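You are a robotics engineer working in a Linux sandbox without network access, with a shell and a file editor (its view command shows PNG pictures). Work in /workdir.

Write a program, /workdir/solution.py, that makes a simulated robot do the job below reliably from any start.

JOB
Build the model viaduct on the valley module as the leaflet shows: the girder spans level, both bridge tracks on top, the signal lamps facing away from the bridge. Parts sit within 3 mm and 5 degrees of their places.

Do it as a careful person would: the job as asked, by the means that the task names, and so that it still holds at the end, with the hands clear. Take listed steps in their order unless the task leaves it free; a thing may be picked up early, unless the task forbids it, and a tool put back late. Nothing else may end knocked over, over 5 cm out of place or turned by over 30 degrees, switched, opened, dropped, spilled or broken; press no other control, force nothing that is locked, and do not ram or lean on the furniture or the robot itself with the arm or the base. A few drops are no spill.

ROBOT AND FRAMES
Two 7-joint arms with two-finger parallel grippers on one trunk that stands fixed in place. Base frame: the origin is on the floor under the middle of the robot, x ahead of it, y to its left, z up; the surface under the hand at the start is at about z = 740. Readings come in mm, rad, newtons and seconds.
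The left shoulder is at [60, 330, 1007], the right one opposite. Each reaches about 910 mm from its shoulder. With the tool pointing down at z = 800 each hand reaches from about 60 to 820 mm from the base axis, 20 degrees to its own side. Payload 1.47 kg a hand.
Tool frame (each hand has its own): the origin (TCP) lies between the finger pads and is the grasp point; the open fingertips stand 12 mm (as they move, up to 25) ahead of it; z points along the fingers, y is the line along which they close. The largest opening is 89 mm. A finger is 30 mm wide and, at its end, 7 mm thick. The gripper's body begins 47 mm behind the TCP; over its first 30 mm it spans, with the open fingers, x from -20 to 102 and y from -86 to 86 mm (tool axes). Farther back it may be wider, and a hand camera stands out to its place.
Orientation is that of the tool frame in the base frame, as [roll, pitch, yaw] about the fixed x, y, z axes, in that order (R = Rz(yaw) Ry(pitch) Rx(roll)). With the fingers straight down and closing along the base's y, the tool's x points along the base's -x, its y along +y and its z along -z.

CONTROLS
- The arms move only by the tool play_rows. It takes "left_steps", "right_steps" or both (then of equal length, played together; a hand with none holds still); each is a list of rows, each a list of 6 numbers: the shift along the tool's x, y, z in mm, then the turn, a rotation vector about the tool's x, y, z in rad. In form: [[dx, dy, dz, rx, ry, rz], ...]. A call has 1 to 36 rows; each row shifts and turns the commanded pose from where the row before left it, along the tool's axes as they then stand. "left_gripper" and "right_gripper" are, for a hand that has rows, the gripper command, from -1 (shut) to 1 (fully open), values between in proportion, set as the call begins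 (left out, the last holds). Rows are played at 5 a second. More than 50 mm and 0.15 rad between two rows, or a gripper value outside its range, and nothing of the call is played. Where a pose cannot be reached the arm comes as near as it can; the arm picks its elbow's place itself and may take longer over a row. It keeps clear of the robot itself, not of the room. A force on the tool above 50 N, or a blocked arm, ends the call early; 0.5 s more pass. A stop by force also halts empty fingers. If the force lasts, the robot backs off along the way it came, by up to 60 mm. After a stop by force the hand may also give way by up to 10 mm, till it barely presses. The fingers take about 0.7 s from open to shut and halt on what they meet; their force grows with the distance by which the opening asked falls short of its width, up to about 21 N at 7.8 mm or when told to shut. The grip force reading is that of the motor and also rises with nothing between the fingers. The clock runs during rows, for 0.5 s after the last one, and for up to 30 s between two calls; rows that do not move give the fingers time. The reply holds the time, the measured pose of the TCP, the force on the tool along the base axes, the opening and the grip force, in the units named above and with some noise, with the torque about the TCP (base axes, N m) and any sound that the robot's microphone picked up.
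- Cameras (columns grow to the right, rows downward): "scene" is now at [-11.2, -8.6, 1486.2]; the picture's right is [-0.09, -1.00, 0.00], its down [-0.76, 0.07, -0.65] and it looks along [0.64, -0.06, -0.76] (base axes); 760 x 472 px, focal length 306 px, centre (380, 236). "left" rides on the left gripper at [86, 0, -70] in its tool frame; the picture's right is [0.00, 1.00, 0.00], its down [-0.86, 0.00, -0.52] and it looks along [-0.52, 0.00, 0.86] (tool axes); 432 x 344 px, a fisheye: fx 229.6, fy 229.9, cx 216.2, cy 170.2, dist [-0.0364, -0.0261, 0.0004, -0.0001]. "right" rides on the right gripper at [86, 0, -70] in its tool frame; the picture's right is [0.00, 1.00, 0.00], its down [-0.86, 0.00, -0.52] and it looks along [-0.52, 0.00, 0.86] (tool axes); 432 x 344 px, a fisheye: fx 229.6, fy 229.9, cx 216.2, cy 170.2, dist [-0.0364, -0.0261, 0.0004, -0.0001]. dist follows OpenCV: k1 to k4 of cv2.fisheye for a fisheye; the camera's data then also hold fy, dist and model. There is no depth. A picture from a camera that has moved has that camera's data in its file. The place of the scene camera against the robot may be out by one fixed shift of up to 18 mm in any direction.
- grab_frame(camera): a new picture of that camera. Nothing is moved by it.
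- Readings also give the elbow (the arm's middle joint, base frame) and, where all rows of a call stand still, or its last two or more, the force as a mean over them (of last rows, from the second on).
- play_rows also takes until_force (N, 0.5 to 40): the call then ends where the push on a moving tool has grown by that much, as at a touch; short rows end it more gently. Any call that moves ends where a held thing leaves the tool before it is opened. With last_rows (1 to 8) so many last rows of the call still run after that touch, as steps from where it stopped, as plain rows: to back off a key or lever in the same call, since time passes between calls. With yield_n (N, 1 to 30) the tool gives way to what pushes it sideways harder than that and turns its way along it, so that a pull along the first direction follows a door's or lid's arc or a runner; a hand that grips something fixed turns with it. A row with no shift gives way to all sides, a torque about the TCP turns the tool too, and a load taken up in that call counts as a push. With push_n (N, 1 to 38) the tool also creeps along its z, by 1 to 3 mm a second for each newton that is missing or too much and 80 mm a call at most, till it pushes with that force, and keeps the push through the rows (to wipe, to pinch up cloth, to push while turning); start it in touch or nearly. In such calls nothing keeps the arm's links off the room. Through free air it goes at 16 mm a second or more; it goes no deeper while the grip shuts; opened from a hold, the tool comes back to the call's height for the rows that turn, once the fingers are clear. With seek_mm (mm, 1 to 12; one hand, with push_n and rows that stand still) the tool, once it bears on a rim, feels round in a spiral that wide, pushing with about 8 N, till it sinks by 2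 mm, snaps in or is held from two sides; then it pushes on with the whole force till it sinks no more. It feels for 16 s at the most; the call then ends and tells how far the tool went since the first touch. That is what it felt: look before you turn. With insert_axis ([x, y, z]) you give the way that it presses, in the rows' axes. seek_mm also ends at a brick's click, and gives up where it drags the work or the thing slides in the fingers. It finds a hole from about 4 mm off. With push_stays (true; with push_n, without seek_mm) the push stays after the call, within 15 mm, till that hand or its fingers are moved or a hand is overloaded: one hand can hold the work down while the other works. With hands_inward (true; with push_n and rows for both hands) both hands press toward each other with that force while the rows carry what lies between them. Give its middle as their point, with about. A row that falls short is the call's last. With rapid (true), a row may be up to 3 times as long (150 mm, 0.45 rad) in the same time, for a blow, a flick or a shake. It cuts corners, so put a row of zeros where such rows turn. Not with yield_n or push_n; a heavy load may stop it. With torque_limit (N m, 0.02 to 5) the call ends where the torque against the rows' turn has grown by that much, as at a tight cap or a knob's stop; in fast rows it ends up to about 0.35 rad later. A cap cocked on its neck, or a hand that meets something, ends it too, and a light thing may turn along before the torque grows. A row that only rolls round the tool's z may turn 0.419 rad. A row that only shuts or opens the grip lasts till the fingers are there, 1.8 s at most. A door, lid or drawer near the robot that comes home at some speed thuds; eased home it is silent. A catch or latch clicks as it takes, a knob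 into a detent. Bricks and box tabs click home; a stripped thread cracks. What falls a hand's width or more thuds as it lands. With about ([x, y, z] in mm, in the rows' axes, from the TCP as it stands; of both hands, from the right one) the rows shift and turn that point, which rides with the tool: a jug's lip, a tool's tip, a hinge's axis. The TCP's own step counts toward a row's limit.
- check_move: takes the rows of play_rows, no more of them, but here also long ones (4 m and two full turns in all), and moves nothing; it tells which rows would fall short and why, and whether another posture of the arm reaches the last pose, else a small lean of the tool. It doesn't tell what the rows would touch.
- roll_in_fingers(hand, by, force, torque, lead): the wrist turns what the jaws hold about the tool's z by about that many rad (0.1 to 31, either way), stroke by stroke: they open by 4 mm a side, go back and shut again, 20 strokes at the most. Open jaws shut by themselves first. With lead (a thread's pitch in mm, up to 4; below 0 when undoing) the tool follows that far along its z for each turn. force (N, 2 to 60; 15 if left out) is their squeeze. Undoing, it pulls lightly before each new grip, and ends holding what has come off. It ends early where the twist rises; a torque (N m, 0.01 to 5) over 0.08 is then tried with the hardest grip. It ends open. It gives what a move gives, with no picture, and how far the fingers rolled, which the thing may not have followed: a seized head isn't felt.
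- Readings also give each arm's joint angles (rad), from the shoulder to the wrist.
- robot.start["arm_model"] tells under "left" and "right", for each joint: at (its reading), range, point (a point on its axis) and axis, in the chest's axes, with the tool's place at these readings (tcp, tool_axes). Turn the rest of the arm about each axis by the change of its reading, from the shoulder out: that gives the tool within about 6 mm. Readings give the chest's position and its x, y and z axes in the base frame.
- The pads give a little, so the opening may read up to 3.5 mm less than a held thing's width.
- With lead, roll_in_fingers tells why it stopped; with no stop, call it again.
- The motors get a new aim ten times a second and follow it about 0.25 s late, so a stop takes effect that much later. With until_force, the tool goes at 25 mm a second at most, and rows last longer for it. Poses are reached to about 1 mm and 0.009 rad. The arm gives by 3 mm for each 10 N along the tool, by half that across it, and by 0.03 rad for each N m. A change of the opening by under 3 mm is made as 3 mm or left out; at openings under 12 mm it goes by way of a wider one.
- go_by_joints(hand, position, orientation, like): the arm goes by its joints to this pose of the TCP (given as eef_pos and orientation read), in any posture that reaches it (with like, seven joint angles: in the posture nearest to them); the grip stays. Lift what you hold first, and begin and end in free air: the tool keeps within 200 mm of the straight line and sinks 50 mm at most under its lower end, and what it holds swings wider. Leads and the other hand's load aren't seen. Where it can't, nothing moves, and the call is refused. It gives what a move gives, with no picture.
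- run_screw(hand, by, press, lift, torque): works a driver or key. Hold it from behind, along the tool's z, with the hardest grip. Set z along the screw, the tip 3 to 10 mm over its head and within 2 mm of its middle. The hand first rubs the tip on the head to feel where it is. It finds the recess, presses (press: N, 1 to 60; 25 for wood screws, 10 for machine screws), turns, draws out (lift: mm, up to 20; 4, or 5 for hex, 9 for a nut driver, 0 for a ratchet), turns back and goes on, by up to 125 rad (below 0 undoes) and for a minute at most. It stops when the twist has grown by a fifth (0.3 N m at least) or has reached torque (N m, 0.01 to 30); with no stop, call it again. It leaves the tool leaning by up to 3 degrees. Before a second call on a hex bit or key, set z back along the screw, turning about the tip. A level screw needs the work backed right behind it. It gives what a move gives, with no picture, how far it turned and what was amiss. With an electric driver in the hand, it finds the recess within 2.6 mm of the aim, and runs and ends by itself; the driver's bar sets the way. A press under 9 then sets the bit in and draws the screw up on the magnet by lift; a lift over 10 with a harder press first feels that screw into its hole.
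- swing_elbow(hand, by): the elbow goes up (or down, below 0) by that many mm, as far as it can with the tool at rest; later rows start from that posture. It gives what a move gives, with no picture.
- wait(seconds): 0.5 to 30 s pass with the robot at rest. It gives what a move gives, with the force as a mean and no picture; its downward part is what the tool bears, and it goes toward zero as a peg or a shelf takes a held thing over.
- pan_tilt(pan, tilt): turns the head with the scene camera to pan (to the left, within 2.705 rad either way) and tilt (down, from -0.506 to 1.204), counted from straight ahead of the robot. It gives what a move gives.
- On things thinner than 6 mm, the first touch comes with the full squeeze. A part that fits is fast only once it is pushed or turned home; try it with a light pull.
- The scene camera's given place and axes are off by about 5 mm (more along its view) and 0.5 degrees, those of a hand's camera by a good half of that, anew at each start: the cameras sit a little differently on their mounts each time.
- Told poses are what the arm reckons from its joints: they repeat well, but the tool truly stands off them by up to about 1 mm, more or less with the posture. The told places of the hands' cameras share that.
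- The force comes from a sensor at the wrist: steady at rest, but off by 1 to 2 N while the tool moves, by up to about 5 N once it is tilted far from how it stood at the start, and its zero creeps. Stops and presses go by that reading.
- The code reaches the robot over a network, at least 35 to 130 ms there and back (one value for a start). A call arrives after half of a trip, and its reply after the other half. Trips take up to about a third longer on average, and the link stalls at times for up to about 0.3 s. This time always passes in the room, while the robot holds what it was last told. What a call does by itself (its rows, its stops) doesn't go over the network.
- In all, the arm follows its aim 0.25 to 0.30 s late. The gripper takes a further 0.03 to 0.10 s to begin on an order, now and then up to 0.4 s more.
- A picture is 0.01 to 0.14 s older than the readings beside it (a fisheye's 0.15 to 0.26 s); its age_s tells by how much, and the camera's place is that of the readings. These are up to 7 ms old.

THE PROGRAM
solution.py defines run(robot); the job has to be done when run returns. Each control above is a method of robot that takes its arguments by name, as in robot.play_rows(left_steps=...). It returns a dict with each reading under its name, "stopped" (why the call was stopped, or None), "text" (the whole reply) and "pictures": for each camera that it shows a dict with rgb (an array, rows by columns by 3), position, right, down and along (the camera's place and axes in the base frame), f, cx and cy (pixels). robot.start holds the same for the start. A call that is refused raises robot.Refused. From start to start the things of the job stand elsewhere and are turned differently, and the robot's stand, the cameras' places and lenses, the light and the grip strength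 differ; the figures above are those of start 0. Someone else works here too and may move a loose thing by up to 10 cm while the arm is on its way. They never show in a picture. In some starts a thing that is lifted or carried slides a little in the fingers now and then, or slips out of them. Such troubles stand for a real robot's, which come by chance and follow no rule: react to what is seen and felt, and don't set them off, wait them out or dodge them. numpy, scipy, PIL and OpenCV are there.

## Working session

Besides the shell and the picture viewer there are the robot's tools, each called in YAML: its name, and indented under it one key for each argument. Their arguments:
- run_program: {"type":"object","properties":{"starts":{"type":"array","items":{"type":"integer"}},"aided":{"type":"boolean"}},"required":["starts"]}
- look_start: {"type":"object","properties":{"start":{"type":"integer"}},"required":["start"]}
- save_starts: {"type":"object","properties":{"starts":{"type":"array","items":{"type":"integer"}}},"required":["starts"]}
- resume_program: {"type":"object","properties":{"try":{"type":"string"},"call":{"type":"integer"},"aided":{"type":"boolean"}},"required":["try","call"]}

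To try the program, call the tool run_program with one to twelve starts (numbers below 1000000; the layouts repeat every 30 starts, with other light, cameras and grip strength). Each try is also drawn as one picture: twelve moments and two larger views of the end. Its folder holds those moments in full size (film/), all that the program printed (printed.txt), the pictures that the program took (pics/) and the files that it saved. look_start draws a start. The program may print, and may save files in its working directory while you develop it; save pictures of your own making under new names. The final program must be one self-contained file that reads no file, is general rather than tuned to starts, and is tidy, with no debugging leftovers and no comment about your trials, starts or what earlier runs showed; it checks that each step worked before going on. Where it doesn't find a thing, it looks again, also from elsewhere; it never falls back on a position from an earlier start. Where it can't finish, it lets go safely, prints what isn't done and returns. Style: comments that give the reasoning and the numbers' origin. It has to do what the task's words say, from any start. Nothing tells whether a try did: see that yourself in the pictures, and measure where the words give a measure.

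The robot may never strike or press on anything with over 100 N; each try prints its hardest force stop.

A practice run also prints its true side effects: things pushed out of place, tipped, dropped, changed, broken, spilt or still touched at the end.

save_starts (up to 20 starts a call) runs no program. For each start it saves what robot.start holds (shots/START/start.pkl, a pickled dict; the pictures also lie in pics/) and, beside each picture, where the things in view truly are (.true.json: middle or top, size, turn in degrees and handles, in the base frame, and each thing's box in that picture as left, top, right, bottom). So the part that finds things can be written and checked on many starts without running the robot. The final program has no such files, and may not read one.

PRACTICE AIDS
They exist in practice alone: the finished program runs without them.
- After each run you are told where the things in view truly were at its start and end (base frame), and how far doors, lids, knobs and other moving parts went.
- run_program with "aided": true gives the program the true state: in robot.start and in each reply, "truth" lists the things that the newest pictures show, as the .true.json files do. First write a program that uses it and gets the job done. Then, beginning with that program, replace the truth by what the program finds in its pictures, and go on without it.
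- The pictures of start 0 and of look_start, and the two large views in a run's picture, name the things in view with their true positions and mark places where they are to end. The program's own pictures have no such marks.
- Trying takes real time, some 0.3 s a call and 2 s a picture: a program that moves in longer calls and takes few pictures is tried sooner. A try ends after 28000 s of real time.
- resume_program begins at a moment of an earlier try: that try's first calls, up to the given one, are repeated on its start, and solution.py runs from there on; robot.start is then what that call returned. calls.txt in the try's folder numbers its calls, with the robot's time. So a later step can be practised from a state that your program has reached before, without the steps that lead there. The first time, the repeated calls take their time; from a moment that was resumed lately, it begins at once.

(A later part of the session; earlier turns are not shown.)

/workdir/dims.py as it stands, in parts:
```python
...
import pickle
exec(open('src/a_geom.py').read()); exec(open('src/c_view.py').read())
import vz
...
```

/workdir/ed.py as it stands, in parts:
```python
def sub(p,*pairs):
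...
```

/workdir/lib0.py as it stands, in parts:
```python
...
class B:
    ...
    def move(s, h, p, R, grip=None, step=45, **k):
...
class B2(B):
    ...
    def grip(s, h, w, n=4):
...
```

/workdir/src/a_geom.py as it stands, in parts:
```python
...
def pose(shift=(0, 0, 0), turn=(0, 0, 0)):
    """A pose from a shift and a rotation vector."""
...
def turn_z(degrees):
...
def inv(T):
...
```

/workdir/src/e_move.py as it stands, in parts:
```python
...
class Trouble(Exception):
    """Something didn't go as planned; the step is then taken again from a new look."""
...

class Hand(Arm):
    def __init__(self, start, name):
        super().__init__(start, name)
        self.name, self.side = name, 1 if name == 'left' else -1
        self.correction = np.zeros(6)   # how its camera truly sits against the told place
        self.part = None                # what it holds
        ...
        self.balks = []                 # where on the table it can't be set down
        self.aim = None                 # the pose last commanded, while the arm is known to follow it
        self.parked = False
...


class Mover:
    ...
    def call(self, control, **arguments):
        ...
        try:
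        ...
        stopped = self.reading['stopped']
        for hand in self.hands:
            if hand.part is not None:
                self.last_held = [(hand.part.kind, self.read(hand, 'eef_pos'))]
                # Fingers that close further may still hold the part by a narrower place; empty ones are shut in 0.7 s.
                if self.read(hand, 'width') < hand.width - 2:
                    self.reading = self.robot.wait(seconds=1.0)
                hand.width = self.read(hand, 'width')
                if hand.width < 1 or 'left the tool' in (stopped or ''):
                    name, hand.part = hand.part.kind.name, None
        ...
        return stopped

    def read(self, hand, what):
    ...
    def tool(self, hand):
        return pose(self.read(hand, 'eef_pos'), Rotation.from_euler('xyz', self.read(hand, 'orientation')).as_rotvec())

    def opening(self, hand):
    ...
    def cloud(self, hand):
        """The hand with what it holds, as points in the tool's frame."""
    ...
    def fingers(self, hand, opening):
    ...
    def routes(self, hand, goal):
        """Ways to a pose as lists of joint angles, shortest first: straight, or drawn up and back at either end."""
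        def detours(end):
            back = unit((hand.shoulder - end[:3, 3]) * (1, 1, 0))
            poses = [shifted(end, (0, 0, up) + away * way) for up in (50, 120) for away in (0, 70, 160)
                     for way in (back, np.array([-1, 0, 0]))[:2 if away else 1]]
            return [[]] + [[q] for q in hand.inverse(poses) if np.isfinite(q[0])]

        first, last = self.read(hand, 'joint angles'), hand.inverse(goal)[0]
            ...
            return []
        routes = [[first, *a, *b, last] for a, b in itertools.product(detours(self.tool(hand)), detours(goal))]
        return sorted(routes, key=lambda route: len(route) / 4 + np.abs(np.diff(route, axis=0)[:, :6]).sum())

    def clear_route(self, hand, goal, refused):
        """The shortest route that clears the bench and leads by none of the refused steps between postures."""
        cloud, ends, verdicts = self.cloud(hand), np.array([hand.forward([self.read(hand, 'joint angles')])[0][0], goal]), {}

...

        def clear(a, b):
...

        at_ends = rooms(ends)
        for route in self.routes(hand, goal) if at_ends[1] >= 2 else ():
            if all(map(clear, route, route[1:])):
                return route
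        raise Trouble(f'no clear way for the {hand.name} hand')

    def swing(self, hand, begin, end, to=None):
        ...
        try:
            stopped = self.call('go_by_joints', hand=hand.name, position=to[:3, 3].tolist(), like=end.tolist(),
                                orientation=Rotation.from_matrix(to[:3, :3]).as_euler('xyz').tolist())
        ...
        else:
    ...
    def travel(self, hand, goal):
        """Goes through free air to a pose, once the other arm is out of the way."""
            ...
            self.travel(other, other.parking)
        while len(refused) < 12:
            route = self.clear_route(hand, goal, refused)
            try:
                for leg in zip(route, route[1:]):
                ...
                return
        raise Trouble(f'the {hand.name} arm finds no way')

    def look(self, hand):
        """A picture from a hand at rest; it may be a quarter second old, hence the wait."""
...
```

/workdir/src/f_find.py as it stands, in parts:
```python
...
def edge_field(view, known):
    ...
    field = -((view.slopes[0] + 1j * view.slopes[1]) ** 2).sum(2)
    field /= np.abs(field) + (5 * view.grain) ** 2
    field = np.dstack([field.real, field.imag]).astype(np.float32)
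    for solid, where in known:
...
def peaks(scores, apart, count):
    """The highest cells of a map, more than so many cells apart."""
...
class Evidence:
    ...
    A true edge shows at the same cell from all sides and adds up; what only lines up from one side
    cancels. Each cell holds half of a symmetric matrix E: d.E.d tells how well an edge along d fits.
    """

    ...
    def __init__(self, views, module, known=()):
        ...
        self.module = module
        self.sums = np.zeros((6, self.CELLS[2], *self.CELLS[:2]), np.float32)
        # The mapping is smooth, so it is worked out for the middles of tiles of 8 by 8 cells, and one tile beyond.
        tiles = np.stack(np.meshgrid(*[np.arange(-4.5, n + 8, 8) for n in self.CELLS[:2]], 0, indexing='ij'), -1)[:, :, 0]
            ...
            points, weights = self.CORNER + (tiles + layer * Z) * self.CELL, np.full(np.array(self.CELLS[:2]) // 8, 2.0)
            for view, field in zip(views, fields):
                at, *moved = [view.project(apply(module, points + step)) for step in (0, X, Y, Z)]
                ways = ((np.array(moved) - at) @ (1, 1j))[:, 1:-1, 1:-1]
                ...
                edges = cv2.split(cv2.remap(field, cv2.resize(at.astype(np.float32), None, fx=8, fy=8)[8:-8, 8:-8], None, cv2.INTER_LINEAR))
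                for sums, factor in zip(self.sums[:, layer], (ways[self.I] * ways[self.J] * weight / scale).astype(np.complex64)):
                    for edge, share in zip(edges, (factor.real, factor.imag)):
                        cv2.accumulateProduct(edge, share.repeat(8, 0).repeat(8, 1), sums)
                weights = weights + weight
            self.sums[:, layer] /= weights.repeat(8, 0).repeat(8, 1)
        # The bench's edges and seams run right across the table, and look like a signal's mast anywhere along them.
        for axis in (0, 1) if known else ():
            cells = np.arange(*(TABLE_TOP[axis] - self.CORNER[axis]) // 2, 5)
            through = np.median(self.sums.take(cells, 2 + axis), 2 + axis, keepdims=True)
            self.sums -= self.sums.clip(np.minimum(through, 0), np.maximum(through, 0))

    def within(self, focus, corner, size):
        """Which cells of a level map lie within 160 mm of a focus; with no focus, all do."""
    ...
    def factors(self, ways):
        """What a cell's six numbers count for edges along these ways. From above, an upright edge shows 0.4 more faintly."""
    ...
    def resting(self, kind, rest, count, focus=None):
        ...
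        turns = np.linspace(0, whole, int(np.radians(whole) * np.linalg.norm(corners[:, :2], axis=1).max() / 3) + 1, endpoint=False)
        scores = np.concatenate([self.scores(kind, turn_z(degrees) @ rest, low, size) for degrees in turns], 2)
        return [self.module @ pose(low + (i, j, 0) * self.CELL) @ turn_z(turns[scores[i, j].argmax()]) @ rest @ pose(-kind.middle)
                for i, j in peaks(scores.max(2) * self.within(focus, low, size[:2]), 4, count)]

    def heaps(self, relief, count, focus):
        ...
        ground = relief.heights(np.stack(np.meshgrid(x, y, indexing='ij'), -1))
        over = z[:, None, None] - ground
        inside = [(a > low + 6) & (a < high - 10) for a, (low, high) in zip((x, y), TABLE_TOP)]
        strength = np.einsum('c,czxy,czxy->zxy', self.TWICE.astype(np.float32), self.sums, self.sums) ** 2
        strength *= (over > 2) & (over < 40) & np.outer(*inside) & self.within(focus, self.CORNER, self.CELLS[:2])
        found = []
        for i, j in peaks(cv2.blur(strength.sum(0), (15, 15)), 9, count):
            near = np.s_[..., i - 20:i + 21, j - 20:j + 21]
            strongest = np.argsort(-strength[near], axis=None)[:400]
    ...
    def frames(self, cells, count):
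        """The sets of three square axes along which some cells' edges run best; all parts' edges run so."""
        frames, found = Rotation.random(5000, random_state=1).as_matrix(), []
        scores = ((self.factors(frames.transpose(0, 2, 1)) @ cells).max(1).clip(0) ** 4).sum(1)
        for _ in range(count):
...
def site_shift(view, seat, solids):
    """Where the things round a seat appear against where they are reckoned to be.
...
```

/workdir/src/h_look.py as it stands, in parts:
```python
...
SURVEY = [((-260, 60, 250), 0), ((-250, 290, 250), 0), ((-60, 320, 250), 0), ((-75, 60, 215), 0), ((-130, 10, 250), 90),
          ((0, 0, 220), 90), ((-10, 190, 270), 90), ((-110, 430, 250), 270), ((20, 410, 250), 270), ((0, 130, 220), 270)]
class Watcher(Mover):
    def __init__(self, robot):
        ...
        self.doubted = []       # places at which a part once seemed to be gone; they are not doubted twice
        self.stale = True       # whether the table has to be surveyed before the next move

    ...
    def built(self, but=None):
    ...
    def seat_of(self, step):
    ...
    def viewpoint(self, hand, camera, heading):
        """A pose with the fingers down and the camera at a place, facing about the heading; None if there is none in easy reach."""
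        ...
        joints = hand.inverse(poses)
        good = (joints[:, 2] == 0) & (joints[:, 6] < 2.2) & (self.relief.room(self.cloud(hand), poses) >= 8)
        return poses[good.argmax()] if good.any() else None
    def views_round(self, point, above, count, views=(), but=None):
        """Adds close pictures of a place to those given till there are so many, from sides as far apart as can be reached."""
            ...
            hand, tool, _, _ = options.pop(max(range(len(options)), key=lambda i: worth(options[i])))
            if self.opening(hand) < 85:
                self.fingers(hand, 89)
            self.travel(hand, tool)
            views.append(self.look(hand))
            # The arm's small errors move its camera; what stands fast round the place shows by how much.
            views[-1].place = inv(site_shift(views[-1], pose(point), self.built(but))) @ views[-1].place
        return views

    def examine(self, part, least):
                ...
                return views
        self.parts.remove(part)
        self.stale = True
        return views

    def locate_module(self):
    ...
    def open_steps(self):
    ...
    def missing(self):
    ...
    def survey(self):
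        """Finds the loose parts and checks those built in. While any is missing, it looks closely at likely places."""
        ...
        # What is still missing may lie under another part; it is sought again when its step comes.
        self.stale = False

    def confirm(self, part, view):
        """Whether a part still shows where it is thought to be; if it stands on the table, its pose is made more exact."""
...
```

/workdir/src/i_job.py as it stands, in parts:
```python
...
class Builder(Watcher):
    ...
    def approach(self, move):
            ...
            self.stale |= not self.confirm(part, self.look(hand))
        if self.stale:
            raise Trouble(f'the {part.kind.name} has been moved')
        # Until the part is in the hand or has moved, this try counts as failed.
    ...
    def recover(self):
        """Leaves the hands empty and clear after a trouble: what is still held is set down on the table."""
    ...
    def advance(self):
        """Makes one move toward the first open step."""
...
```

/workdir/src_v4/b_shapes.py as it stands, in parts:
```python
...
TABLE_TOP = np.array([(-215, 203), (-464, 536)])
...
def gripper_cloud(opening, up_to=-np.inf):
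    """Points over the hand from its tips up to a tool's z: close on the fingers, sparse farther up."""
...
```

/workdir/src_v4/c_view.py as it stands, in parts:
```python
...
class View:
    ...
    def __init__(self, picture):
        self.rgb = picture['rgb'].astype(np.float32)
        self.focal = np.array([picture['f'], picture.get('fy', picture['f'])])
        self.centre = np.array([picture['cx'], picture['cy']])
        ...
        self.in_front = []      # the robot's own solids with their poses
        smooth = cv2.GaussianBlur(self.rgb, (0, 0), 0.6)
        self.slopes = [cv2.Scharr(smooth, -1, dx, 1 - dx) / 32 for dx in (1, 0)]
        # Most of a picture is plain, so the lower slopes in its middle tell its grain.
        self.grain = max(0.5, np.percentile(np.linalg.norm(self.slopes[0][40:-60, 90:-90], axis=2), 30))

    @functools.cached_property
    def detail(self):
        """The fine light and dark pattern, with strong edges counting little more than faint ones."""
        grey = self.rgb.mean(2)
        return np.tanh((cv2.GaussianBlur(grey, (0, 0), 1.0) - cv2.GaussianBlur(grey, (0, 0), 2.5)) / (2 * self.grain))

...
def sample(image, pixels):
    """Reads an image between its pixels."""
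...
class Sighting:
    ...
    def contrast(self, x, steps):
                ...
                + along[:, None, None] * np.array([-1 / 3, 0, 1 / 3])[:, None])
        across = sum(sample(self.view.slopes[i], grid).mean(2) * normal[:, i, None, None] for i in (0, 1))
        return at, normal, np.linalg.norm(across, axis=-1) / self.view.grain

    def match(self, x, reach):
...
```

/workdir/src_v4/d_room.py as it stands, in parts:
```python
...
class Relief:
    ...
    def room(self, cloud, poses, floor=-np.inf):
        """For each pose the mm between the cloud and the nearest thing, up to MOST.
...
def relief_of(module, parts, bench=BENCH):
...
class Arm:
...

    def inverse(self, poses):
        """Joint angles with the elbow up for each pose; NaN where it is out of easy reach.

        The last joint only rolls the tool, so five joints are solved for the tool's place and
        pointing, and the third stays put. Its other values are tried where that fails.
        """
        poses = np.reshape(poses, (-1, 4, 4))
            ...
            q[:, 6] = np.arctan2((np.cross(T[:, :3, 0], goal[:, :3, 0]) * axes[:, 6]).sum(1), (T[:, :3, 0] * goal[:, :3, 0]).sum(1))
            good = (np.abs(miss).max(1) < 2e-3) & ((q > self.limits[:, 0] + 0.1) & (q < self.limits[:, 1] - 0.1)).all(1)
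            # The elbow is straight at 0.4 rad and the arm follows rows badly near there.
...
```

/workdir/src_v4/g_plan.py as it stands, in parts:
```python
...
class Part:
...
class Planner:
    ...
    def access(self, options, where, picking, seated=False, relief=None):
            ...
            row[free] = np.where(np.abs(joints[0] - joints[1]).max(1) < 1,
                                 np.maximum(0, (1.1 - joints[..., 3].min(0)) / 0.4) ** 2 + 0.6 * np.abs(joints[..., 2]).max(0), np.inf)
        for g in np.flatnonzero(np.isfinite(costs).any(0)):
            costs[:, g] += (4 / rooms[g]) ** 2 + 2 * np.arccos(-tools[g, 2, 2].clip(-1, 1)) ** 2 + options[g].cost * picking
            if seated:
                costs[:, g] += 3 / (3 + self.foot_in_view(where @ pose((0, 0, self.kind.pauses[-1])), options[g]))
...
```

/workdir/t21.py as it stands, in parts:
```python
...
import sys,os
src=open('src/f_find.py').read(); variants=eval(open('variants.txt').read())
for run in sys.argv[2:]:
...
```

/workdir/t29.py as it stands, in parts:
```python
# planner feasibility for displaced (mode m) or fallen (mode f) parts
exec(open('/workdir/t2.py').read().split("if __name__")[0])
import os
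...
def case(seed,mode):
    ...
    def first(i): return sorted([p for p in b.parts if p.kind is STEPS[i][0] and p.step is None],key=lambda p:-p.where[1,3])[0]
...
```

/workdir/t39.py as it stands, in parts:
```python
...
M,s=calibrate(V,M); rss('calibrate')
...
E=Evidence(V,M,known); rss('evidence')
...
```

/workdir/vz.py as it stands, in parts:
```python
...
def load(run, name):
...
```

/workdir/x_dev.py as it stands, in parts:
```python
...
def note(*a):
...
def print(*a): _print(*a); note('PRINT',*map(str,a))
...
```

```bash
cd /workdir && cp -r src src_v5 && cat > e1.py <<'EOF'
from ed import *
sub('src/c_view.py',
('''        self.rgb = picture['rgb'].astype(np.float32)
''','''        self.rgb = picture['rgb']
'''),
('''        smooth = cv2.GaussianBlur(self.rgb, (0, 0), 0.6)
        self.slopes = [cv2.Scharr(smooth, -1, dx, 1 - dx) / 32 for dx in (1, 0)]
''','''        smooth = cv2.GaussianBlur(self.rgb.astype(np.float32), (0, 0), 0.6)
        slopes = [cv2.Scharr(smooth, -1, dx, 1 - dx) / 32 for dx in (1, 0)]
'''),
('''np.linalg.norm(self.slopes[0][40:-60, 90:-90], axis=2), 30))
''','''np.linalg.norm(slopes[0][40:-60, 90:-90], axis=2), 30))
        # They are kept in whole hundredths of the grain, as a search holds dozens of views.
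        self.slopes = [np.rint(100 * slope / self.grain).astype(np.int16) for slope in slopes]
'''),
('''        grey = self.rgb.mean(2)
''','''        grey = self.rgb.mean(2, np.float32)
'''),
('''sample(self.view.slopes[i], grid).mean(2)''','''sample(self.view.slopes[i], grid).mean(2, np.float32)'''),
('''axis=-1) / self.view.grain
''','''axis=-1) / 100
'''))
sub('src/f_find.py',
('''    field /= np.abs(field) + (5 * view.grain) ** 2
''','''    field /= np.abs(field) + 500 ** 2       # an edge five times as steep as the grain counts half
'''),
('''    cancels. Each cell holds half of a symmetric matrix E: d.E.d tells how well an edge along d fits.
''','''    cancels. Each cell holds half of a symmetric matrix E, in 60ths: d.E.d tells how well an edge along d fits.
'''),
('''*self.CELLS[:2]), np.float32)
        # The mapping''','''*self.CELLS[:2]), np.int8)
        # The mapping'''),
('''            for view, field in zip(views, fields):
''','''            totals = np.zeros((6, *self.CELLS[:2]), np.float32)
            for view, field in zip(views, fields):
'''),
('''for sums, factor in zip(self.sums[:, layer], (ways''','''for total, factor in zip(totals, (ways'''),
('''.repeat(8, 1), sums)''','''.repeat(8, 1), total)'''),
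('''            self.sums[:, layer] /= weights.repeat(8, 0).repeat(8, 1)
        # The bench's edges and seams run right across the table, and look like a signal's mast anywhere along them.
        for axis in (0, 1) if known else ():
            cells = np.arange(*(TABLE_TOP[axis] - self.CORNER[axis]) // 2, 5)
            through = np.median(self.sums.take(cells, 2 + axis), 2 + axis, keepdims=True)
            self.sums -= self.sums.clip(np.minimum(through, 0), np.maximum(through, 0))
''','''            totals /= weights.repeat(8, 0).repeat(8, 1)
            # The bench's edges and seams run right across the table, and look like a signal's mast anywhere along them.
            for axis in (0, 1) if known else ():
                cells = np.arange(*(TABLE_TOP[axis] - self.CORNER[axis]) // 2, 5)
                through = np.median(totals.take(cells, 1 + axis), 1 + axis, keepdims=True)
                totals -= totals.clip(np.minimum(through, 0), np.maximum(through, 0))
            self.sums[:, layer] = np.rint(60 * totals)
'''),
('''        scores = np.concatenate([self.scores(kind, turn_z(degrees) @ rest, low, size) for degrees in turns], 2)
        return [self.module @ pose(low + (i, j, 0) * self.CELL) @ turn_z(turns[scores[i, j].argmax()]) @ rest @ pose(-kind.middle)
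                for i, j in peaks(scores.max(2) * self.within(focus, low, size[:2]), 4, count)]
''','''        best, best_turn = np.zeros((2, *size[:2]))
        for degrees in turns:
            scores = self.scores(kind, turn_z(degrees) @ rest, low, size)[..., 0]
            best, best_turn = np.maximum(best, scores), np.where(scores > best, degrees, best_turn)
        return [self.module @ pose(low + (i, j, 0) * self.CELL) @ turn_z(best_turn[i, j]) @ rest @ pose(-kind.middle)
                for i, j in peaks(best * self.within(focus, low, size[:2]), 4, count)]
'''),
('''        over = z[:, None, None] - ground
''',''),
('''        strength = np.einsum('c,czxy,czxy->zxy', self.TWICE.astype(np.float32), self.sums, self.sums) ** 2
        strength *= (over > 2) & (over < 40) & np.outer(*inside) & self.within(focus, self.CORNER, self.CELLS[:2])
''','''        strength = np.einsum('c,czxy,czxy->zxy', self.TWICE.astype(np.float32), self.sums, self.sums)
        strength *= strength
        strength *= (z[:, None, None] > ground + 2) & (z[:, None, None] < ground + 40)
        strength *= np.outer(*inside) & self.within(focus, self.CORNER, self.CELLS[:2])
'''),
('''        scores = ((self.factors(frames.transpose(0, 2, 1)) @ cells).max(1).clip(0) ** 4).sum(1)''',
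 '''        scores = ((self.factors(frames.transpose(0, 2, 1)) @ cells).max(1).clip(0) ** 4).sum(1)'''),
)
sub('src/d_room.py',
('''    def inverse(self, poses):
        """Joint angles with the elbow up for each pose; NaN where it is out of easy reach.

        The last joint only rolls the tool, so five joints are solved for the tool's place and
        pointing, and the third stays put. Its other values are tried where that fails.
''','''    def inverse(self, poses, roll=None):
        """Joint angles with the elbow up for each pose; NaN where it is out of easy reach.

        The last joint only rolls the tool, so five joints are solved for the tool's place and
        pointing, and the third stays put. Its other values are tried where that fails. With a `roll`
        the last joint has that angle, however the tool then faces.
'''),
('''            good = (np.abs(miss)''','''            q[:, 6] = q[:, 6] if roll is None else roll
            good = (np.abs(miss)'''))
sub('src/e_move.py',
('''class Hand(Arm):''','''class NoWay(Trouble):
    """An arm can't get to a pose."""


class Hand(Arm):'''),
('''        self.aim = None                 # the pose''','''        self.dead_ends = []             # the poses to which it found no way
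        self.aim = None                 # the pose'''),
('''        def detours(end):
''','''        def detours(end, roll):
'''),
('''            return [[]] + [[q] for q in hand.inverse(poses) if np.isfinite(q[0])]
''','''            # Near the end of its range, the last joint stays as it is rather than unwinding a whole turn.
            joints = hand.inverse(poses)
            joints = np.where(np.abs(joints[:, 6:] - roll) < 1, joints, hand.inverse(poses, np.clip(roll, -3, 3)))
            return [[]] + [[q] for q in joints if np.isfinite(q[0])]
'''),
('''detours(self.tool(hand)), detours(goal))]''','''detours(self.tool(hand), first[6]), detours(goal, last[6]))]'''),
('''        """The shortest route that clears the bench and leads by none of the refused steps between postures."""''',
 '''        """The shortest route that clears the bench and leads by none of the refused steps between postures, if there is one."""'''),
('''        for route in self.routes(hand, goal) if at_ends[1] >= 2 else ():
            if all(map(clear, route, route[1:])):
                return route
        raise Trouble(f'no clear way for the {hand.name} hand')
''','''        routes = self.routes(hand, goal) if at_ends[1] >= 2 else []
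        return next((route for route in routes if all(map(clear, route, route[1:]))), None)
'''),
('''        while len(refused) < 12:
            route = self.clear_route(hand, goal, refused)
''','''        while len(refused) < 12 and (route := self.clear_route(hand, goal, refused)):
'''),
('''        raise Trouble(f'the {hand.name} arm finds no way')
''','''        hand.dead_ends.append(goal)
        raise NoWay(f'the {hand.name} arm finds no way')
'''),
('''    def look(self, hand):''','''    def look_from(self, hand, where):
        """A list of one picture from a pose with the fingers open, or of none if there is no way there."""
        if self.opening(hand) < 85:
            self.fingers(hand, 89)
        try:
            self.travel(hand, where)
        except NoWay:
            note('PRINT', 'view skipped', where[:3, 3])
            return []
        return [self.look(hand)]

    def look(self, hand):'''))
sub('src/g_plan.py',
('''0.6 * np.abs(joints[..., 2]).max(0), np.inf)
''','''0.6 * np.abs(joints[..., 2]).max(0), np.inf)
            for end in hand.dead_ends:
                row += 6 * ((np.linalg.norm((tools - end)[:, :2, 3], axis=1) < 30) & (np.abs(tools - end)[:, :3, :3].max((1, 2)) < 0.3))
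'''))
sub('src/h_look.py',
('''            if self.opening(hand) < 85:
                self.fingers(hand, 89)
            self.travel(hand, tool)
            views.append(self.look(hand))
            # The arm's small errors move its camera; what stands fast round the place shows by how much.
            views[-1].place = inv(site_shift(views[-1], pose(point), self.built(but))) @ views[-1].place
''','''            for view in self.look_from(hand, tool):
                # The arm's small errors move its camera; what stands fast round the place shows by how much.
                view.place = inv(site_shift(view, pose(point), self.built(but))) @ view.place
                views.append(view)
'''),
('''        for hand in self.hands:
            self.fingers(hand, 89)
            for (x, y, z), heading in SURVEY:
                where = self.viewpoint(hand, self.module @ pose((x, y * hand.side, z)), heading * hand.side)
                if where is not None:
                    self.travel(hand, where)
                    views.append(self.look(hand))
''','''        for hand, ((x, y, z), heading) in itertools.product(self.hands, SURVEY):
            if (where := self.viewpoint(hand, self.module @ pose((x, y * hand.side, z)), heading * hand.side)) is not None:
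                views += self.look_from(hand, where)
'''),
('''(self.relief.room(self.cloud(hand), poses) >= 8)''','''(self.relief.room(gripper_cloud(89), poses) >= 8)'''))
EOF
python3 e1.py; python3 -c "
import pickle; s=pickle.load(open('shots/0/start.pkl','rb')); print(s['arm_model']['left']['range'], s['pictures']['scene']['rgb'].dtype)"; (OMP_NUM_THREADS=1 python3 t39.py > o0 2>&1 & OMP_NUM_THREADS=1 python3 t40.py | tail -1; wait; cat o0)
```

```text
[[-3.05433, 3.05433], [-2.02458, 2.05949], [-3.05433, 3.05433], [-0.05236, 3.15905], [-3.05433, 3.05433], [-1.65806, 3.10669], [-3.05433, 3.05433]] uint8
[array([0.6, 0.7, 0. , 1.3, 0. , 1.2, 0.6]), array([ 0. ,  0.3,  0. ,  1.7,  0. ,  1. , -3. ]), array([-0.3,  0.7,  0.5,  1.5, -0.4,  0.9, -3. ])]
import maxrss 126 traced now/peak [0, 0] 1 s
find_module maxrss 194 traced now/peak [2, 92] 2 s
views maxrss 194 traced now/peak [45, 53] 2 s
calibrate maxrss 194 traced now/peak [45, 57] 3 s
search maxrss 243 traced now/peak [45, 132] 43 s
[('gir', np.float64(0.86), [501.6, 20.5]), ('gir', np.float64(0.84), [508.5, -149.4]), ('tal', np.float64(0.83), [507.9, 214.3]), ('gir', np.float64(0.8), [523.0, 299.9]), ('gir', np.float64(0.79), [526.3, -333.0]), ('sig', np.float64(0.79), [420.7, -301.6]), ('abu', np.float64(0.78), [602.1, -376.6]), ('sho', np.float64(0.76), [426.5, -361.7]), ('med', np.float64(0.76), [722.6, 299.4]), ('sig', np.float64(0.74), [522.8, 104.4]), ('abu', np.float64(0.74), [491.4, 155.2]), ('bri', np.float64(0.72), [418.9, 64.3]), ('bri', np.float64(0.72), [440.1, -147.1])]
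evidence maxrss 243 traced now/peak [95, 132] 51 s
heaps maxrss 276 traced now/peak [95, 163] 51 s
resting maxrss 276 traced now/peak [95, 102] 52 s
plan maxrss 276 traced now/peak [47, 111] 56 s
```

```bash
cd /workdir && sed -i 's/np.clip(roll, -3, 3)/np.clip(roll, -2.9, 2.9)/' src/e_move.py && cat > t41.py <<'EOF'
# kinematic dry runs: do the planned moves have routes?
exec(open('/workdir/t29.py').read().split("if __name__")[0])
import types
site_shift=lambda *a: np.eye(4)
measure=lambda k,g,*a:(g,.8)
LOG=[]
def note(*a):
    if a[0]=='PRINT': LOG.append(a[1])
class Sim(Builder):
    def put(s,h,T,q):
        s.reading.update({f'{h.name}_eef_pos':T[:3,3],f'{h.name}_orientation':Rotation.from_matrix(T[:3,:3]).as_euler('xyz'),f'{h.name}_joint angles':q})
    def call(s,c,**a):
        if c=='go_by_joints': h=s.hands[a['hand']=='right']; s.put(h,pose(a['position'],Rotation.from_euler('xyz',a['orientation']).as_rotvec()),np.array(a['like']))
    def slide(s,h,*P,**k):
        q=h.inverse(P[-1])[0]; old=s.read(h,'joint angles')
        if not np.abs(q-old).max()<1.2: LOG.append('ik'); q=old
        s.put(h,P[-1],q); h.aim=P[-1]
    def fingers(s,h,o): s.reading[f'{h.name}_width']=o or s.move.grip.width
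    def look(s,h): return types.SimpleNamespace(tool=s.tool(h),hand=h,place=np.eye(4))
    def confirm(s,*a): return True
    def check_neighbours(s,*a): pass
    def sight(s,h): return s.look(h),h.hold
    def plan(s,n): s.move=Builder.plan(s,n); return s.move
def sim(b,st):
    s=Sim(types.SimpleNamespace(start=dict(st))); s.module,s.parts=b.module,b.parts; s.reading['stopped']=None
    for h in s.hands: s.put(h,h.parking,h.inverse(h.parking)[0]); h.parked=True
    s.relief=relief_of(s.module,s.parts); return s
def go(s,until):
    bad=0
    for _ in range(30):
        if not s.open_steps() or s.open_steps()[0]>until: return
        try: s.advance()
        except Trouble as t:
            LOG.append(f'<{t} step {s.open_steps()[0]} held {[bool(h.part) for h in s.hands]}>'); bad+=1
            if bad>2 or 'reach' in str(t): LOG.append('GAVE UP'); return
            try: s.recover()
            except Trouble as t: LOG.append(f'<rec {t}>')
mode=sys.argv[1]
for seed in eval(sys.argv[2]):
    LOG.clear(); t=time.time()
    if mode=='w':
        st,M,P=LAY[seed]
        if len(P)<13: continue
        s=sim(types.SimpleNamespace(module=M,parts=[Part(BYNAME[k],w) for k,w in P]),st); go(s,13)
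    else:
        c=case(seed,mode)
        if c is None: continue
        b,n,p,_=c; s=sim(b,LAY[np.random.default_rng(seed).integers(30)][0])
        s.views_round(s.seat_of(max(n-1,0))[:3,3]+(0,0,30),75,2); go(s,n)
    try:
        for h in s.hands: s.travel(h,h.parking)
    except Trouble as t: LOG.append('<no parking>')
    print(seed,dict(collections.Counter(LOG)) or '',end='\n' if LOG else '',flush=True)
EOF
(OMP_NUM_THREADS=1 timeout 550 python3 t41.py w "range(0,30,2)" > o0 2>&1 & OMP_NUM_THREADS=1 timeout 550 python3 t41.py w "range(1,30,2)" > o1 2>&1; wait); cat o0; echo; cat o1
```

```text
Traceback (most recent call last):
  File "/workdir/t41.py", line 2, in <module>
    exec(open('/workdir/t29.py').read().split("if __name__")[0])
    ~~~~^^^^^^^^^^^^^^^^^^^^^^^^^^^^^^^^^^^^^^^^^^^^^^^^^^^^^^^^
  File "<string>", line 2
    exec(open('/workdir/t2.py').read().split("
                                             ^
SyntaxError: unterminated string literal (detected at line 2)

Traceback (most recent call last):
  File "/workdir/t41.py", line 2, in <module>
    exec(open('/workdir/t29.py').read().split("if __name__")[0])
    ~~~~^^^^^^^^^^^^^^^^^^^^^^^^^^^^^^^^^^^^^^^^^^^^^^^^^^^^^^^^
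  File "<string>", line 2
    exec(open('/workdir/t2.py').read().split("
                                             ^
SyntaxError: unterminated string literal (detected at line 2)
```

```bash
cd /workdir && sed -i "2s/.*/exec(open('\/workdir\/t29.py').read().rsplit('if __name__',1)[0])/" t41.py && (OMP_NUM_THREADS=1 timeout 550 python3 t41.py w "range(0,30,2)" > o0 2>&1 & OMP_NUM_THREADS=1 timeout 550 python3 t41.py w "range(1,30,2)" > o1 2>&1; wait); cat o0; echo; cat o1
```

```text
0 2 4 6 8 10 12 14 16 18 20 22 {'ik': 1}
24 {'ik': 1}
26 {'ik': 1}
28 
1 3 5 7 9 11 13 15 17 19 {'ik': 1}
21 23 25 27 29 {'ik': 1}
```

```bash
cd /workdir && (OMP_NUM_THREADS=1 timeout 560 python3 t41.py m "range(0,500)" > o0 2>&1 & OMP_NUM_THREADS=1 timeout 560 python3 t41.py f "range(0,300)" > o1 2>&1; wait); for f in o0 o1; do sed -E 's/^([0-9]+ )+([0-9]+ \{)/\2/' $f | grep -v "^[0-9]* {'ik': [0-9]*}$" | cut -c1-220 | sed -E 's/^([0-9]+ )+([0-9]+ )$/last \2/'; echo; echo ==; done
```

```text
last 318 

==
0 1 2 3 4 5 6 7 8 9 10 11 12 13 14 15 16 17 18 19 20 21 22 23 24 25 26 27 28 29 30 31 32 33 34 35 36 37 38 39 40 41 42 43 44 45 46 47 48 49 50 51 52 53 54 55 56 57 58 59 60 61 62 63 64 65 66 67 68 69 70 71 72 73 74 75 76

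==
```

```bash
cd /workdir && cat > e1.py <<'EOF'
from ed import *
sub('src/h_look.py',
('''        self.parts.remove(part)
        self.stale = True
        return views
''','''        self.parts.remove(part)
        return views
'''),
('''        self.stale = True       # whether''','''        self.unfound = None     # the parts that the last survey left missing
        self.stale = True       # whether'''),
('''        self.stale = False

    def confirm''','''        self.stale, self.unfound = False, self.missing()

    def confirm'''))
sub('src/i_job.py',
('''                if self.stale:
                    self.survey()''','''                if self.stale or self.missing() != self.unfound:
                    self.survey()'''))
EOF
python3 e1.py; python3 mk.py x_dev.py; sed -i 's/self.last_held=self.read(self.hands\[0\],.eef_pos.)\*0+np.array({R\[i-1\]\[.tool.\]\[:3,3\].tolist()})/self.last_held=[(K[{[q["held"] for q in R[:i] if q["held"]][-1]!r}],np.array({R[i-1]["tool"][:3,3].tolist()}))]/' mkres.py; grep -n last_held mkres.py | cut -c1-250
```

```text
2060 lines
14:    self.relief=relief_of(self.module,self.parts); self.last_held=[(K[{[q["held"] for q in R[:i] if q["held"]][-1]!r}],np.array({R[i-1]["tool"][:3,3].tolist()}))]
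```

run_program:
  starts: [48,49,50,51,52,56,57,59]

```text
start 48: the program ran to its end; ended at 2225 s after 1349 calls; force stops 0; side effects: none; picture: runs/041_start48/film.png
truly, at the start (base frame, mm): short stone pier middle [483.0, -426.0, 774.0], turned -82.0 degrees; tall stone pier middle [677.0, 130.0, 790.0], turned -99.0 degrees; medium stone pier middle [616.0, 164.0, 782.0], turned -89.0 degrees; stone abutment middle [513.0, 160.0, 770.0], turned -145.0 degrees; bridge track middle [472.0, -50.0, 745.0], turned -84.0 degrees; track signal middle [566.0, 163.0, 781.0], turned 162.0 degrees; stone abutment middle [677.0, -432.0, 770.0], turned 167.0 degrees; bridge track middle [478.0, -249.0, 745.0], turned -98.0 degrees; track signal middle [553.0, -430.0, 781.0], turned -170.0 degrees; girder span middle [744.0, 195.0, 750.0], turned 162.0 degrees; girder span middle [544.0, -11.0, 750.0], turned 82.0 degrees; girder span middle [551.0, -175.0, 750.0], turned -97.0 degrees; girder span middle [547.0, -333.0, 750.0], turned -87.0 degrees; wheelset middle [530.0, 274.0, 754.0], turned -90.0 degrees; wheelset middle [530.0, 318.0, 754.0], turned -90.0 degrees; wheelset holder middle [530.0, 340.0, 743.0], turned -90.0 degrees
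truly, at the end (base frame, mm): short stone pier middle [647.0, -52.0, 820.0], turned -90.0 degrees; tall stone pier middle [647.0, -140.0, 804.0], turned -90.0 degrees; medium stone pier middle [647.0, -228.0, 812.0], turned -90.0 degrees; stone abutment middle [647.0, 36.0, 842.0], turned 90.0 degrees; bridge track middle [647.0, -52.0, 868.0], turned -90.0 degrees; track signal middle [614.0, 69.0, 909.0], turned 90.0 degrees; stone abutment middle [647.0, -316.0, 842.0], turned -90.0 degrees; bridge track middle [647.0, -229.0, 868.0], turned -90.0 degrees; track signal middle [680.0, -349.0, 909.0], turned -90.0 degrees; girder span middle [647.0, -8.0, 858.0], turned 90.0 degrees; girder span middle [647.0, -96.0, 858.0], turned 90.0 degrees; girder span middle [647.0, -184.0, 858.0], turned -90.0 degrees; girder span middle [647.0, -272.0, 858.0], turned -90.0 degrees; green lead middle [364.0, -619.0, 743.0]; green plug middle [478.0, -590.0, 746.0], turned -90.0 degrees; wheelset middle [530.0, 406.0, 754.0], turned -90.0 degrees
the abutment slipped out of the fingers
the girder span slipped out of the fingers
something lies where the girder span was to stand
the girder span has been moved
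the girder span slipped out of the fingers
the girder span did not stay where it was put

start 49: the program ran to its end; ended at 2685 s after 1502 calls; force stops 0; side effects: none; picture: runs/041_start49/film.png
truly, at the start (base frame, mm): short stone pier middle [489.0, -346.0, 774.0], turned 138.0 degrees; tall stone pier middle [563.0, 201.0, 790.0], turned 15.0 degrees; medium stone pier middle [655.0, 276.0, 782.0], turned 45.0 degrees; stone abutment middle [780.0, 294.0, 770.0], turned 81.0 degrees; bridge track middle [489.0, 58.0, 745.0], turned -83.0 degrees; track signal middle [506.0, 206.0, 781.0], turned -143.0 degrees; stone abutment middle [636.0, -319.0, 770.0], turned -86.0 degrees; bridge track middle [473.0, -148.0, 745.0], turned -74.0 degrees; track signal middle [556.0, -317.0, 781.0], turned -155.0 degrees; girder span middle [549.0, 280.0, 750.0], turned -17.0 degrees; girder span middle [555.0, 35.0, 750.0], turned -96.0 degrees; girder span middle [549.0, -89.0, 750.0], turned -93.0 degrees; girder span middle [544.0, -226.0, 750.0], turned -88.0 degrees; valley module middle [647.0, -40.0, 808.0], turned -90.0 degrees; wheelset middle [530.0, 374.0, 754.0], turned -90.0 degrees; viaduct leaflet middle [782.0, -40.0, 885.0], turned -90.0 degrees
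truly, at the end (base frame, mm): short stone pier middle [647.0, 48.0, 820.0], turned -90.0 degrees; tall stone pier middle [647.0, -40.0, 804.0], turned 90.0 degrees; medium stone pier middle [647.0, -128.0, 812.0], turned -90.0 degrees; stone abutment middle [647.0, 136.0, 842.0], turned 90.0 degrees; bridge track middle [489.0, 58.0, 745.0], turned -83.0 degrees; track signal middle [506.0, 206.0, 781.0], turned -143.0 degrees; stone abutment middle [647.0, -217.0, 842.0], turned -90.0 degrees; bridge track middle [473.0, -148.0, 745.0], turned -74.0 degrees; track signal middle [556.0, -317.0, 781.0], turned -155.0 degrees; girder span middle [647.0, 4.0, 858.0], turned -90.0 degrees; girder span middle [647.0, 92.0, 858.0], turned -90.0 degrees; girder span middle [311.0, -463.0, 752.0], turned 63.0 degrees; girder span middle [647.0, -84.0, 858.0], turned -90.0 degrees; green lead middle [364.0, -519.0, 743.0]; green plug middle [478.0, -490.0, 746.0], turned -90.0 degrees; green plug middle [478.0, -548.0, 746.0], turned -90.0 degrees
the fingers met something beside the girder span
the fingers met something beside the girder span
the girder span has been moved
no girder span lies within reach
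no girder span lies within reach
no girder span lies within reach
no girder span lies within reach
Not done: step 9 (girder span).
Not done: step 10 (bridge track).
Not done: step 11 (bridge track).
Not done: step 12 (signal).
Not done: step 13 (signal).

start 50: the program ran to its end; ended at 875 s after 562 calls; force stops 0; side effects: none; picture: runs/041_start50/film.png
truly, at the start (base frame, mm): short stone pier middle [660.0, -324.0, 774.0], turned -74.0 degrees; tall stone pier middle [517.0, 251.0, 790.0], turned -10.0 degrees; medium stone pier middle [597.0, 306.0, 782.0], turned 140.0 degrees; stone abutment middle [545.0, 141.0, 770.0], turned -21.0 degrees; bridge track middle [468.0, 68.0, 745.0], turned -93.0 degrees; track signal middle [517.0, 84.0, 781.0], turned 150.0 degrees; stone abutment middle [478.0, -389.0, 770.0], turned 16.0 degrees; bridge track middle [467.0, -167.0, 745.0], turned -95.0 degrees; track signal middle [475.0, -325.0, 781.0], turned 172.0 degrees; girder span middle [681.0, 262.0, 750.0], turned -26.0 degrees; girder span middle [540.0, -61.0, 750.0], turned 103.0 degrees; girder span middle [602.0, -395.0, 750.0], turned 176.0 degrees; girder span middle [540.0, -305.0, 750.0], turned -106.0 degrees; valley module middle [647.0, -40.0, 808.0], turned -90.0 degrees; wheelset middle [530.0, 374.0, 754.0], turned -90.0 degrees
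truly, at the end (base frame, mm): short stone pier middle [647.0, 48.0, 820.0], turned -90.0 degrees; tall stone pier middle [647.0, -40.0, 804.0], turned -90.0 degrees; medium stone pier middle [647.0, -128.0, 812.0], turned -90.0 degrees; stone abutment middle [647.0, 136.0, 842.0], turned 90.0 degrees; bridge track middle [647.0, 49.0, 868.0], turned -90.0 degrees; track signal middle [614.0, 169.0, 909.0], turned 90.0 degrees; stone abutment middle [647.0, -216.0, 842.0], turned -90.0 degrees; bridge track middle [647.0, -129.0, 868.0], turned -90.0 degrees; track signal middle [680.0, -250.0, 909.0], turned -90.0 degrees; girder span middle [647.0, 92.0, 858.0], turned -90.0 degrees; girder span middle [647.0, 4.0, 858.0], turned -90.0 degrees; girder span middle [647.0, -172.0, 858.0], turned 90.0 degrees; girder span middle [647.0, -84.0, 858.0], turned -90.0 degrees; green lead middle [364.0, -519.0, 743.0]; green plug middle [478.0, -490.0, 746.0], turned -90.0 degrees; green plug middle [478.0, -548.0, 746.0], turned -90.0 degrees

start 51: the program ran to its end; ended at 1163 s after 724 calls; force stops 0; side effects: none; picture: runs/041_start51/film.png
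truly, at the start (base frame, mm): short stone pier middle [592.0, -304.0, 774.0], turned 5.0 degrees; tall stone pier middle [687.0, 215.0, 790.0], turned -88.0 degrees; medium stone pier middle [616.0, 234.0, 782.0], turned -48.0 degrees; stone abutment middle [508.0, -54.0, 770.0], turned -38.0 degrees; bridge track middle [456.0, 75.0, 745.0], turned -90.0 degrees; track signal middle [512.0, 244.0, 781.0], turned 144.0 degrees; stone abutment middle [542.0, -325.0, 770.0], turned 178.0 degrees; bridge track middle [437.0, -139.0, 745.0], turned -92.0 degrees; track signal middle [505.0, -339.0, 781.0], turned 180.0 degrees; girder span middle [728.0, 304.0, 750.0], turned -26.0 degrees; girder span middle [531.0, 305.0, 750.0], turned -160.0 degrees; girder span middle [710.0, -344.0, 750.0], turned -141.0 degrees; girder span middle [500.0, -173.0, 750.0], turned -91.0 degrees; valley module middle [597.0, -40.0, 808.0], turned -90.0 degrees; viaduct leaflet middle [732.0, -40.0, 885.0], turned -90.0 degrees; green plug middle [428.0, -490.0, 746.0], turned -90.0 degrees
truly, at the end (base frame, mm): short stone pier middle [597.0, 48.0, 820.0], turned -90.0 degrees; tall stone pier middle [597.0, -40.0, 804.0], turned -90.0 degrees; medium stone pier middle [597.0, -128.0, 812.0], turned 90.0 degrees; stone abutment middle [597.0, 136.0, 842.0], turned 90.0 degrees; bridge track middle [598.0, 49.0, 868.0], turned -90.0 degrees; track signal middle [564.0, 169.0, 909.0], turned 90.0 degrees; stone abutment middle [597.0, -216.0, 842.0], turned -90.0 degrees; bridge track middle [598.0, -129.0, 868.0], turned -90.0 degrees; track signal middle [630.0, -249.0, 909.0], turned -90.0 degrees; girder span middle [597.0, 4.0, 858.0], turned -90.0 degrees; girder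 span middle [597.0, 92.0, 858.0], turned -90.0 degrees; girder span middle [597.0, -172.0, 858.0], turned -90.0 degrees; girder span middle [597.0, -84.0, 858.0], turned -90.0 degrees; green lead middle [314.0, -519.0, 743.0]; green plug middle [428.0, -490.0, 746.0], turned -90.0 degrees; green plug middle [428.0, -548.0, 746.0], turned -90.0 degrees
the bridge track has been moved
the medium pier slipped out of the fingers

start 52: the program ran to its end; ended at 1020 s after 624 calls; force stops 0; side effects: none; picture: runs/041_start52/film.png
truly, at the start (base frame, mm): short stone pier middle [662.0, -422.0, 774.0], turned 52.0 degrees; tall stone pier middle [507.0, 144.0, 790.0], turned 48.0 degrees; medium stone pier middle [650.0, 194.0, 782.0], turned 29.0 degrees; stone abutment middle [566.0, 142.0, 770.0], turned -175.0 degrees; bridge track middle [458.0, -42.0, 745.0], turned -89.0 degrees; track signal middle [511.0, 47.0, 781.0], turned 174.0 degrees; stone abutment middle [592.0, -438.0, 770.0], turned -98.0 degrees; bridge track middle [477.0, -237.0, 745.0], turned -98.0 degrees; track signal middle [457.0, -351.0, 781.0], turned 170.0 degrees; girder span middle [559.0, 44.0, 750.0], turned -87.0 degrees; girder span middle [519.0, -79.0, 750.0], turned -87.0 degrees; girder span middle [543.0, -264.0, 750.0], turned -93.0 degrees; girder span middle [492.0, -463.0, 750.0], turned 52.0 degrees; green plug middle [478.0, -590.0, 746.0], turned -90.0 degrees; green lead middle [365.0, -619.0, 743.0]; green plug middle [478.0, -648.0, 746.0], turned -90.0 degrees
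truly, at the end (base frame, mm): short stone pier middle [647.0, -52.0, 820.0], turned 90.0 degrees; tall stone pier middle [647.0, -140.0, 804.0], turned 90.0 degrees; medium stone pier middle [647.0, -228.0, 812.0], turned 90.0 degrees; stone abutment middle [647.0, 36.0, 842.0], turned 90.0 degrees; bridge track middle [647.0, -51.0, 868.0], turned -90.0 degrees; track signal middle [614.0, 69.0, 909.0], turned 90.0 degrees; stone abutment middle [647.0, -316.0, 842.0], turned -90.0 degrees; bridge track middle [647.0, -229.0, 868.0], turned -90.0 degrees; track signal middle [680.0, -349.0, 909.0], turned -91.0 degrees; girder span middle [647.0, -8.0, 858.0], turned -90.0 degrees; girder span middle [647.0, -96.0, 858.0], turned -90.0 degrees; girder span middle [647.0, -184.0, 858.0], turned -90.0 degrees; girder span middle [647.0, -272.0, 858.0], turned 90.0 degrees; green lead middle [365.0, -619.0, 743.0]; green plug middle [478.0, -590.0, 746.0], turned -90.0 degrees; wheelset middle [530.0, 407.0, 754.0], turned -90.0 degrees

start 56: the program ran to its end; ended at 1133 s after 709 calls; force stops 0; side effects: none; picture: runs/041_start56/film.png
truly, at the start (base frame, mm): short stone pier middle [650.0, -331.0, 774.0], turned 98.0 degrees; tall stone pier middle [567.0, 256.0, 790.0], turned -132.0 degrees; medium stone pier middle [739.0, 222.0, 782.0], turned 158.0 degrees; stone abutment middle [636.0, 270.0, 770.0], turned 132.0 degrees; bridge track middle [468.0, 60.0, 745.0], turned -88.0 degrees; track signal middle [509.0, 176.0, 781.0], turned 172.0 degrees; stone abutment middle [585.0, -362.0, 770.0], turned -128.0 degrees; bridge track middle [481.0, -140.0, 745.0], turned -91.0 degrees; track signal middle [456.0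, -276.0, 781.0], turned -154.0 degrees; girder span middle [556.0, 138.0, 750.0], turned -83.0 degrees; girder span middle [554.0, 0.0, 750.0], turned -90.0 degrees; girder span middle [545.0, -229.0, 750.0], turned -116.0 degrees; girder span middle [497.0, -361.0, 750.0], turned -99.0 degrees; valley module middle [647.0, -40.0, 808.0], turned -90.0 degrees; viaduct leaflet middle [782.0, -40.0, 885.0], turned -90.0 degrees; wheelset middle [530.0, 374.0, 754.0], turned -90.0 degrees
truly, at the end (base frame, mm): short stone pier middle [647.0, 47.0, 820.0], turned 90.0 degrees; tall stone pier middle [647.0, -40.0, 804.0], turned -90.0 degrees; medium stone pier middle [647.0, -128.0, 812.0], turned 90.0 degrees; stone abutment middle [647.0, 136.0, 842.0], turned 90.0 degrees; bridge track middle [648.0, 49.0, 868.0], turned -90.0 degrees; track signal middle [614.0, 168.0, 909.0], turned 89.0 degrees; stone abutment middle [647.0, -216.0, 842.0], turned -90.0 degrees; bridge track middle [647.0, -129.0, 868.0], turned -90.0 degrees; track signal middle [680.0, -249.0, 909.0], turned -91.0 degrees; girder span middle [647.0, 91.0, 858.0], turned -90.0 degrees; girder span middle [647.0, 4.0, 858.0], turned -90.0 degrees; girder span middle [647.0, -84.0, 858.0], turned -90.0 degrees; girder span middle [647.0, -172.0, 858.0], turned -90.0 degrees; green lead middle [364.0, -519.0, 743.0]; green plug middle [478.0, -490.0, 746.0], turned -90.0 degrees; green plug middle [478.0, -548.0, 746.0], turned -90.0 degrees
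the abutment slipped out of the fingers

start 57: the program ran to its end; ended at 937 s after 561 calls; force stops 0; side effects: none; picture: runs/041_start57/film.png
truly, at the start (base frame, mm): short stone pier middle [620.0, -375.0, 774.0], turned -65.0 degrees; tall stone pier middle [711.0, 244.0, 790.0], turned -123.0 degrees; medium stone pier middle [620.0, 235.0, 782.0], turned -67.0 degrees; stone abutment middle [489.0, 253.0, 770.0], turned -46.0 degrees; bridge track middle [477.0, 78.0, 745.0], turned -89.0 degrees; track signal middle [465.0, 199.0, 781.0], turned -161.0 degrees; stone abutment middle [540.0, -273.0, 770.0], turned -177.0 degrees; bridge track middle [492.0, -133.0, 745.0], turned -99.0 degrees; track signal middle [544.0, -345.0, 781.0], turned 170.0 degrees; girder span middle [530.0, 165.0, 750.0], turned -85.0 degrees; girder span middle [545.0, 30.0, 750.0], turned -96.0 degrees; girder span middle [557.0, -173.0, 750.0], turned -83.0 degrees; girder span middle [486.0, -349.0, 750.0], turned -75.0 degrees; green plug middle [478.0, -490.0, 746.0], turned -90.0 degrees; valley module middle [647.0, -40.0, 808.0], turned -90.0 degrees; green lead middle [364.0, -519.0, 743.0]
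truly, at the end (base frame, mm): short stone pier middle [647.0, 47.0, 820.0], turned 90.0 degrees; tall stone pier middle [647.0, -40.0, 804.0], turned -90.0 degrees; medium stone pier middle [647.0, -128.0, 812.0], turned -90.0 degrees; stone abutment middle [647.0, 136.0, 842.0], turned 90.0 degrees; bridge track middle [647.0, 48.0, 868.0], turned 90.0 degrees; track signal middle [614.0, 168.0, 909.0], turned 91.0 degrees; stone abutment middle [647.0, -216.0, 842.0], turned -90.0 degrees; bridge track middle [647.0, -129.0, 868.0], turned -90.0 degrees; track signal middle [680.0, -249.0, 909.0], turned -90.0 degrees; girder span middle [647.0, 91.0, 858.0], turned -90.0 degrees; girder span middle [647.0, 4.0, 858.0], turned -90.0 degrees; girder span middle [647.0, -84.0, 858.0], turned -90.0 degrees; girder span middle [647.0, -172.0, 858.0], turned -90.0 degrees; green lead middle [364.0, -519.0, 743.0]; green plug middle [478.0, -490.0, 746.0], turned -90.0 degrees; green plug middle [478.0, -548.0, 746.0], turned -90.0 degrees

start 59: the program ran to its end; ended at 1009 s after 623 calls; force stops 0; side effects: none; picture: runs/041_start59/film.png
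truly, at the start (base frame, mm): short stone pier middle [651.0, -318.0, 774.0], turned 73.0 degrees; tall stone pier middle [582.0, 301.0, 790.0], turned -148.0 degrees; medium stone pier middle [721.0, 285.0, 782.0], turned -95.0 degrees; stone abutment middle [662.0, 274.0, 770.0], turned -172.0 degrees; bridge track middle [411.0, 77.0, 745.0], turned -90.0 degrees; track signal middle [515.0, 187.0, 781.0], turned -161.0 degrees; stone abutment middle [512.0, -302.0, 770.0], turned 84.0 degrees; bridge track middle [425.0, -124.0, 745.0], turned -96.0 degrees; track signal middle [453.0, -289.0, 781.0], turned 166.0 degrees; girder span middle [469.0, 68.0, 750.0], turned -90.0 degrees; girder span middle [472.0, 270.0, 750.0], turned -134.0 degrees; girder span middle [511.0, -204.0, 750.0], turned 84.0 degrees; girder span middle [495.0, -379.0, 750.0], turned -163.0 degrees; green plug middle [428.0, -490.0, 746.0], turned -90.0 degrees; valley module middle [597.0, -40.0, 808.0], turned -90.0 degrees; green plug middle [428.0, -548.0, 746.0], turned -90.0 degrees
truly, at the end (base frame, mm): short stone pier middle [597.0, 47.0, 820.0], turned 90.0 degrees; tall stone pier middle [597.0, -41.0, 804.0], turned -90.0 degrees; medium stone pier middle [597.0, -128.0, 812.0], turned -90.0 degrees; stone abutment middle [597.0, 135.0, 842.0], turned 90.0 degrees; bridge track middle [597.0, 48.0, 868.0], turned -90.0 degrees; track signal middle [564.0, 168.0, 909.0], turned 90.0 degrees; stone abutment middle [597.0, -216.0, 842.0], turned -90.0 degrees; bridge track middle [597.0, -129.0, 868.0], turned -90.0 degrees; track signal middle [630.0, -249.0, 909.0], turned -90.0 degrees; girder span middle [597.0, 3.0, 858.0], turned -90.0 degrees; girder span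 middle [597.0, 91.0, 858.0], turned -90.0 degrees; girder span middle [597.0, -84.0, 858.0], turned 90.0 degrees; girder span middle [597.0, -172.0, 858.0], turned -90.0 degrees; green lead middle [314.0, -519.0, 743.0]; green plug middle [428.0, -490.0, 746.0], turned -90.0 degrees; green plug middle [428.0, -548.0, 746.0], turned -90.0 degrees
the girder span has been moved
```

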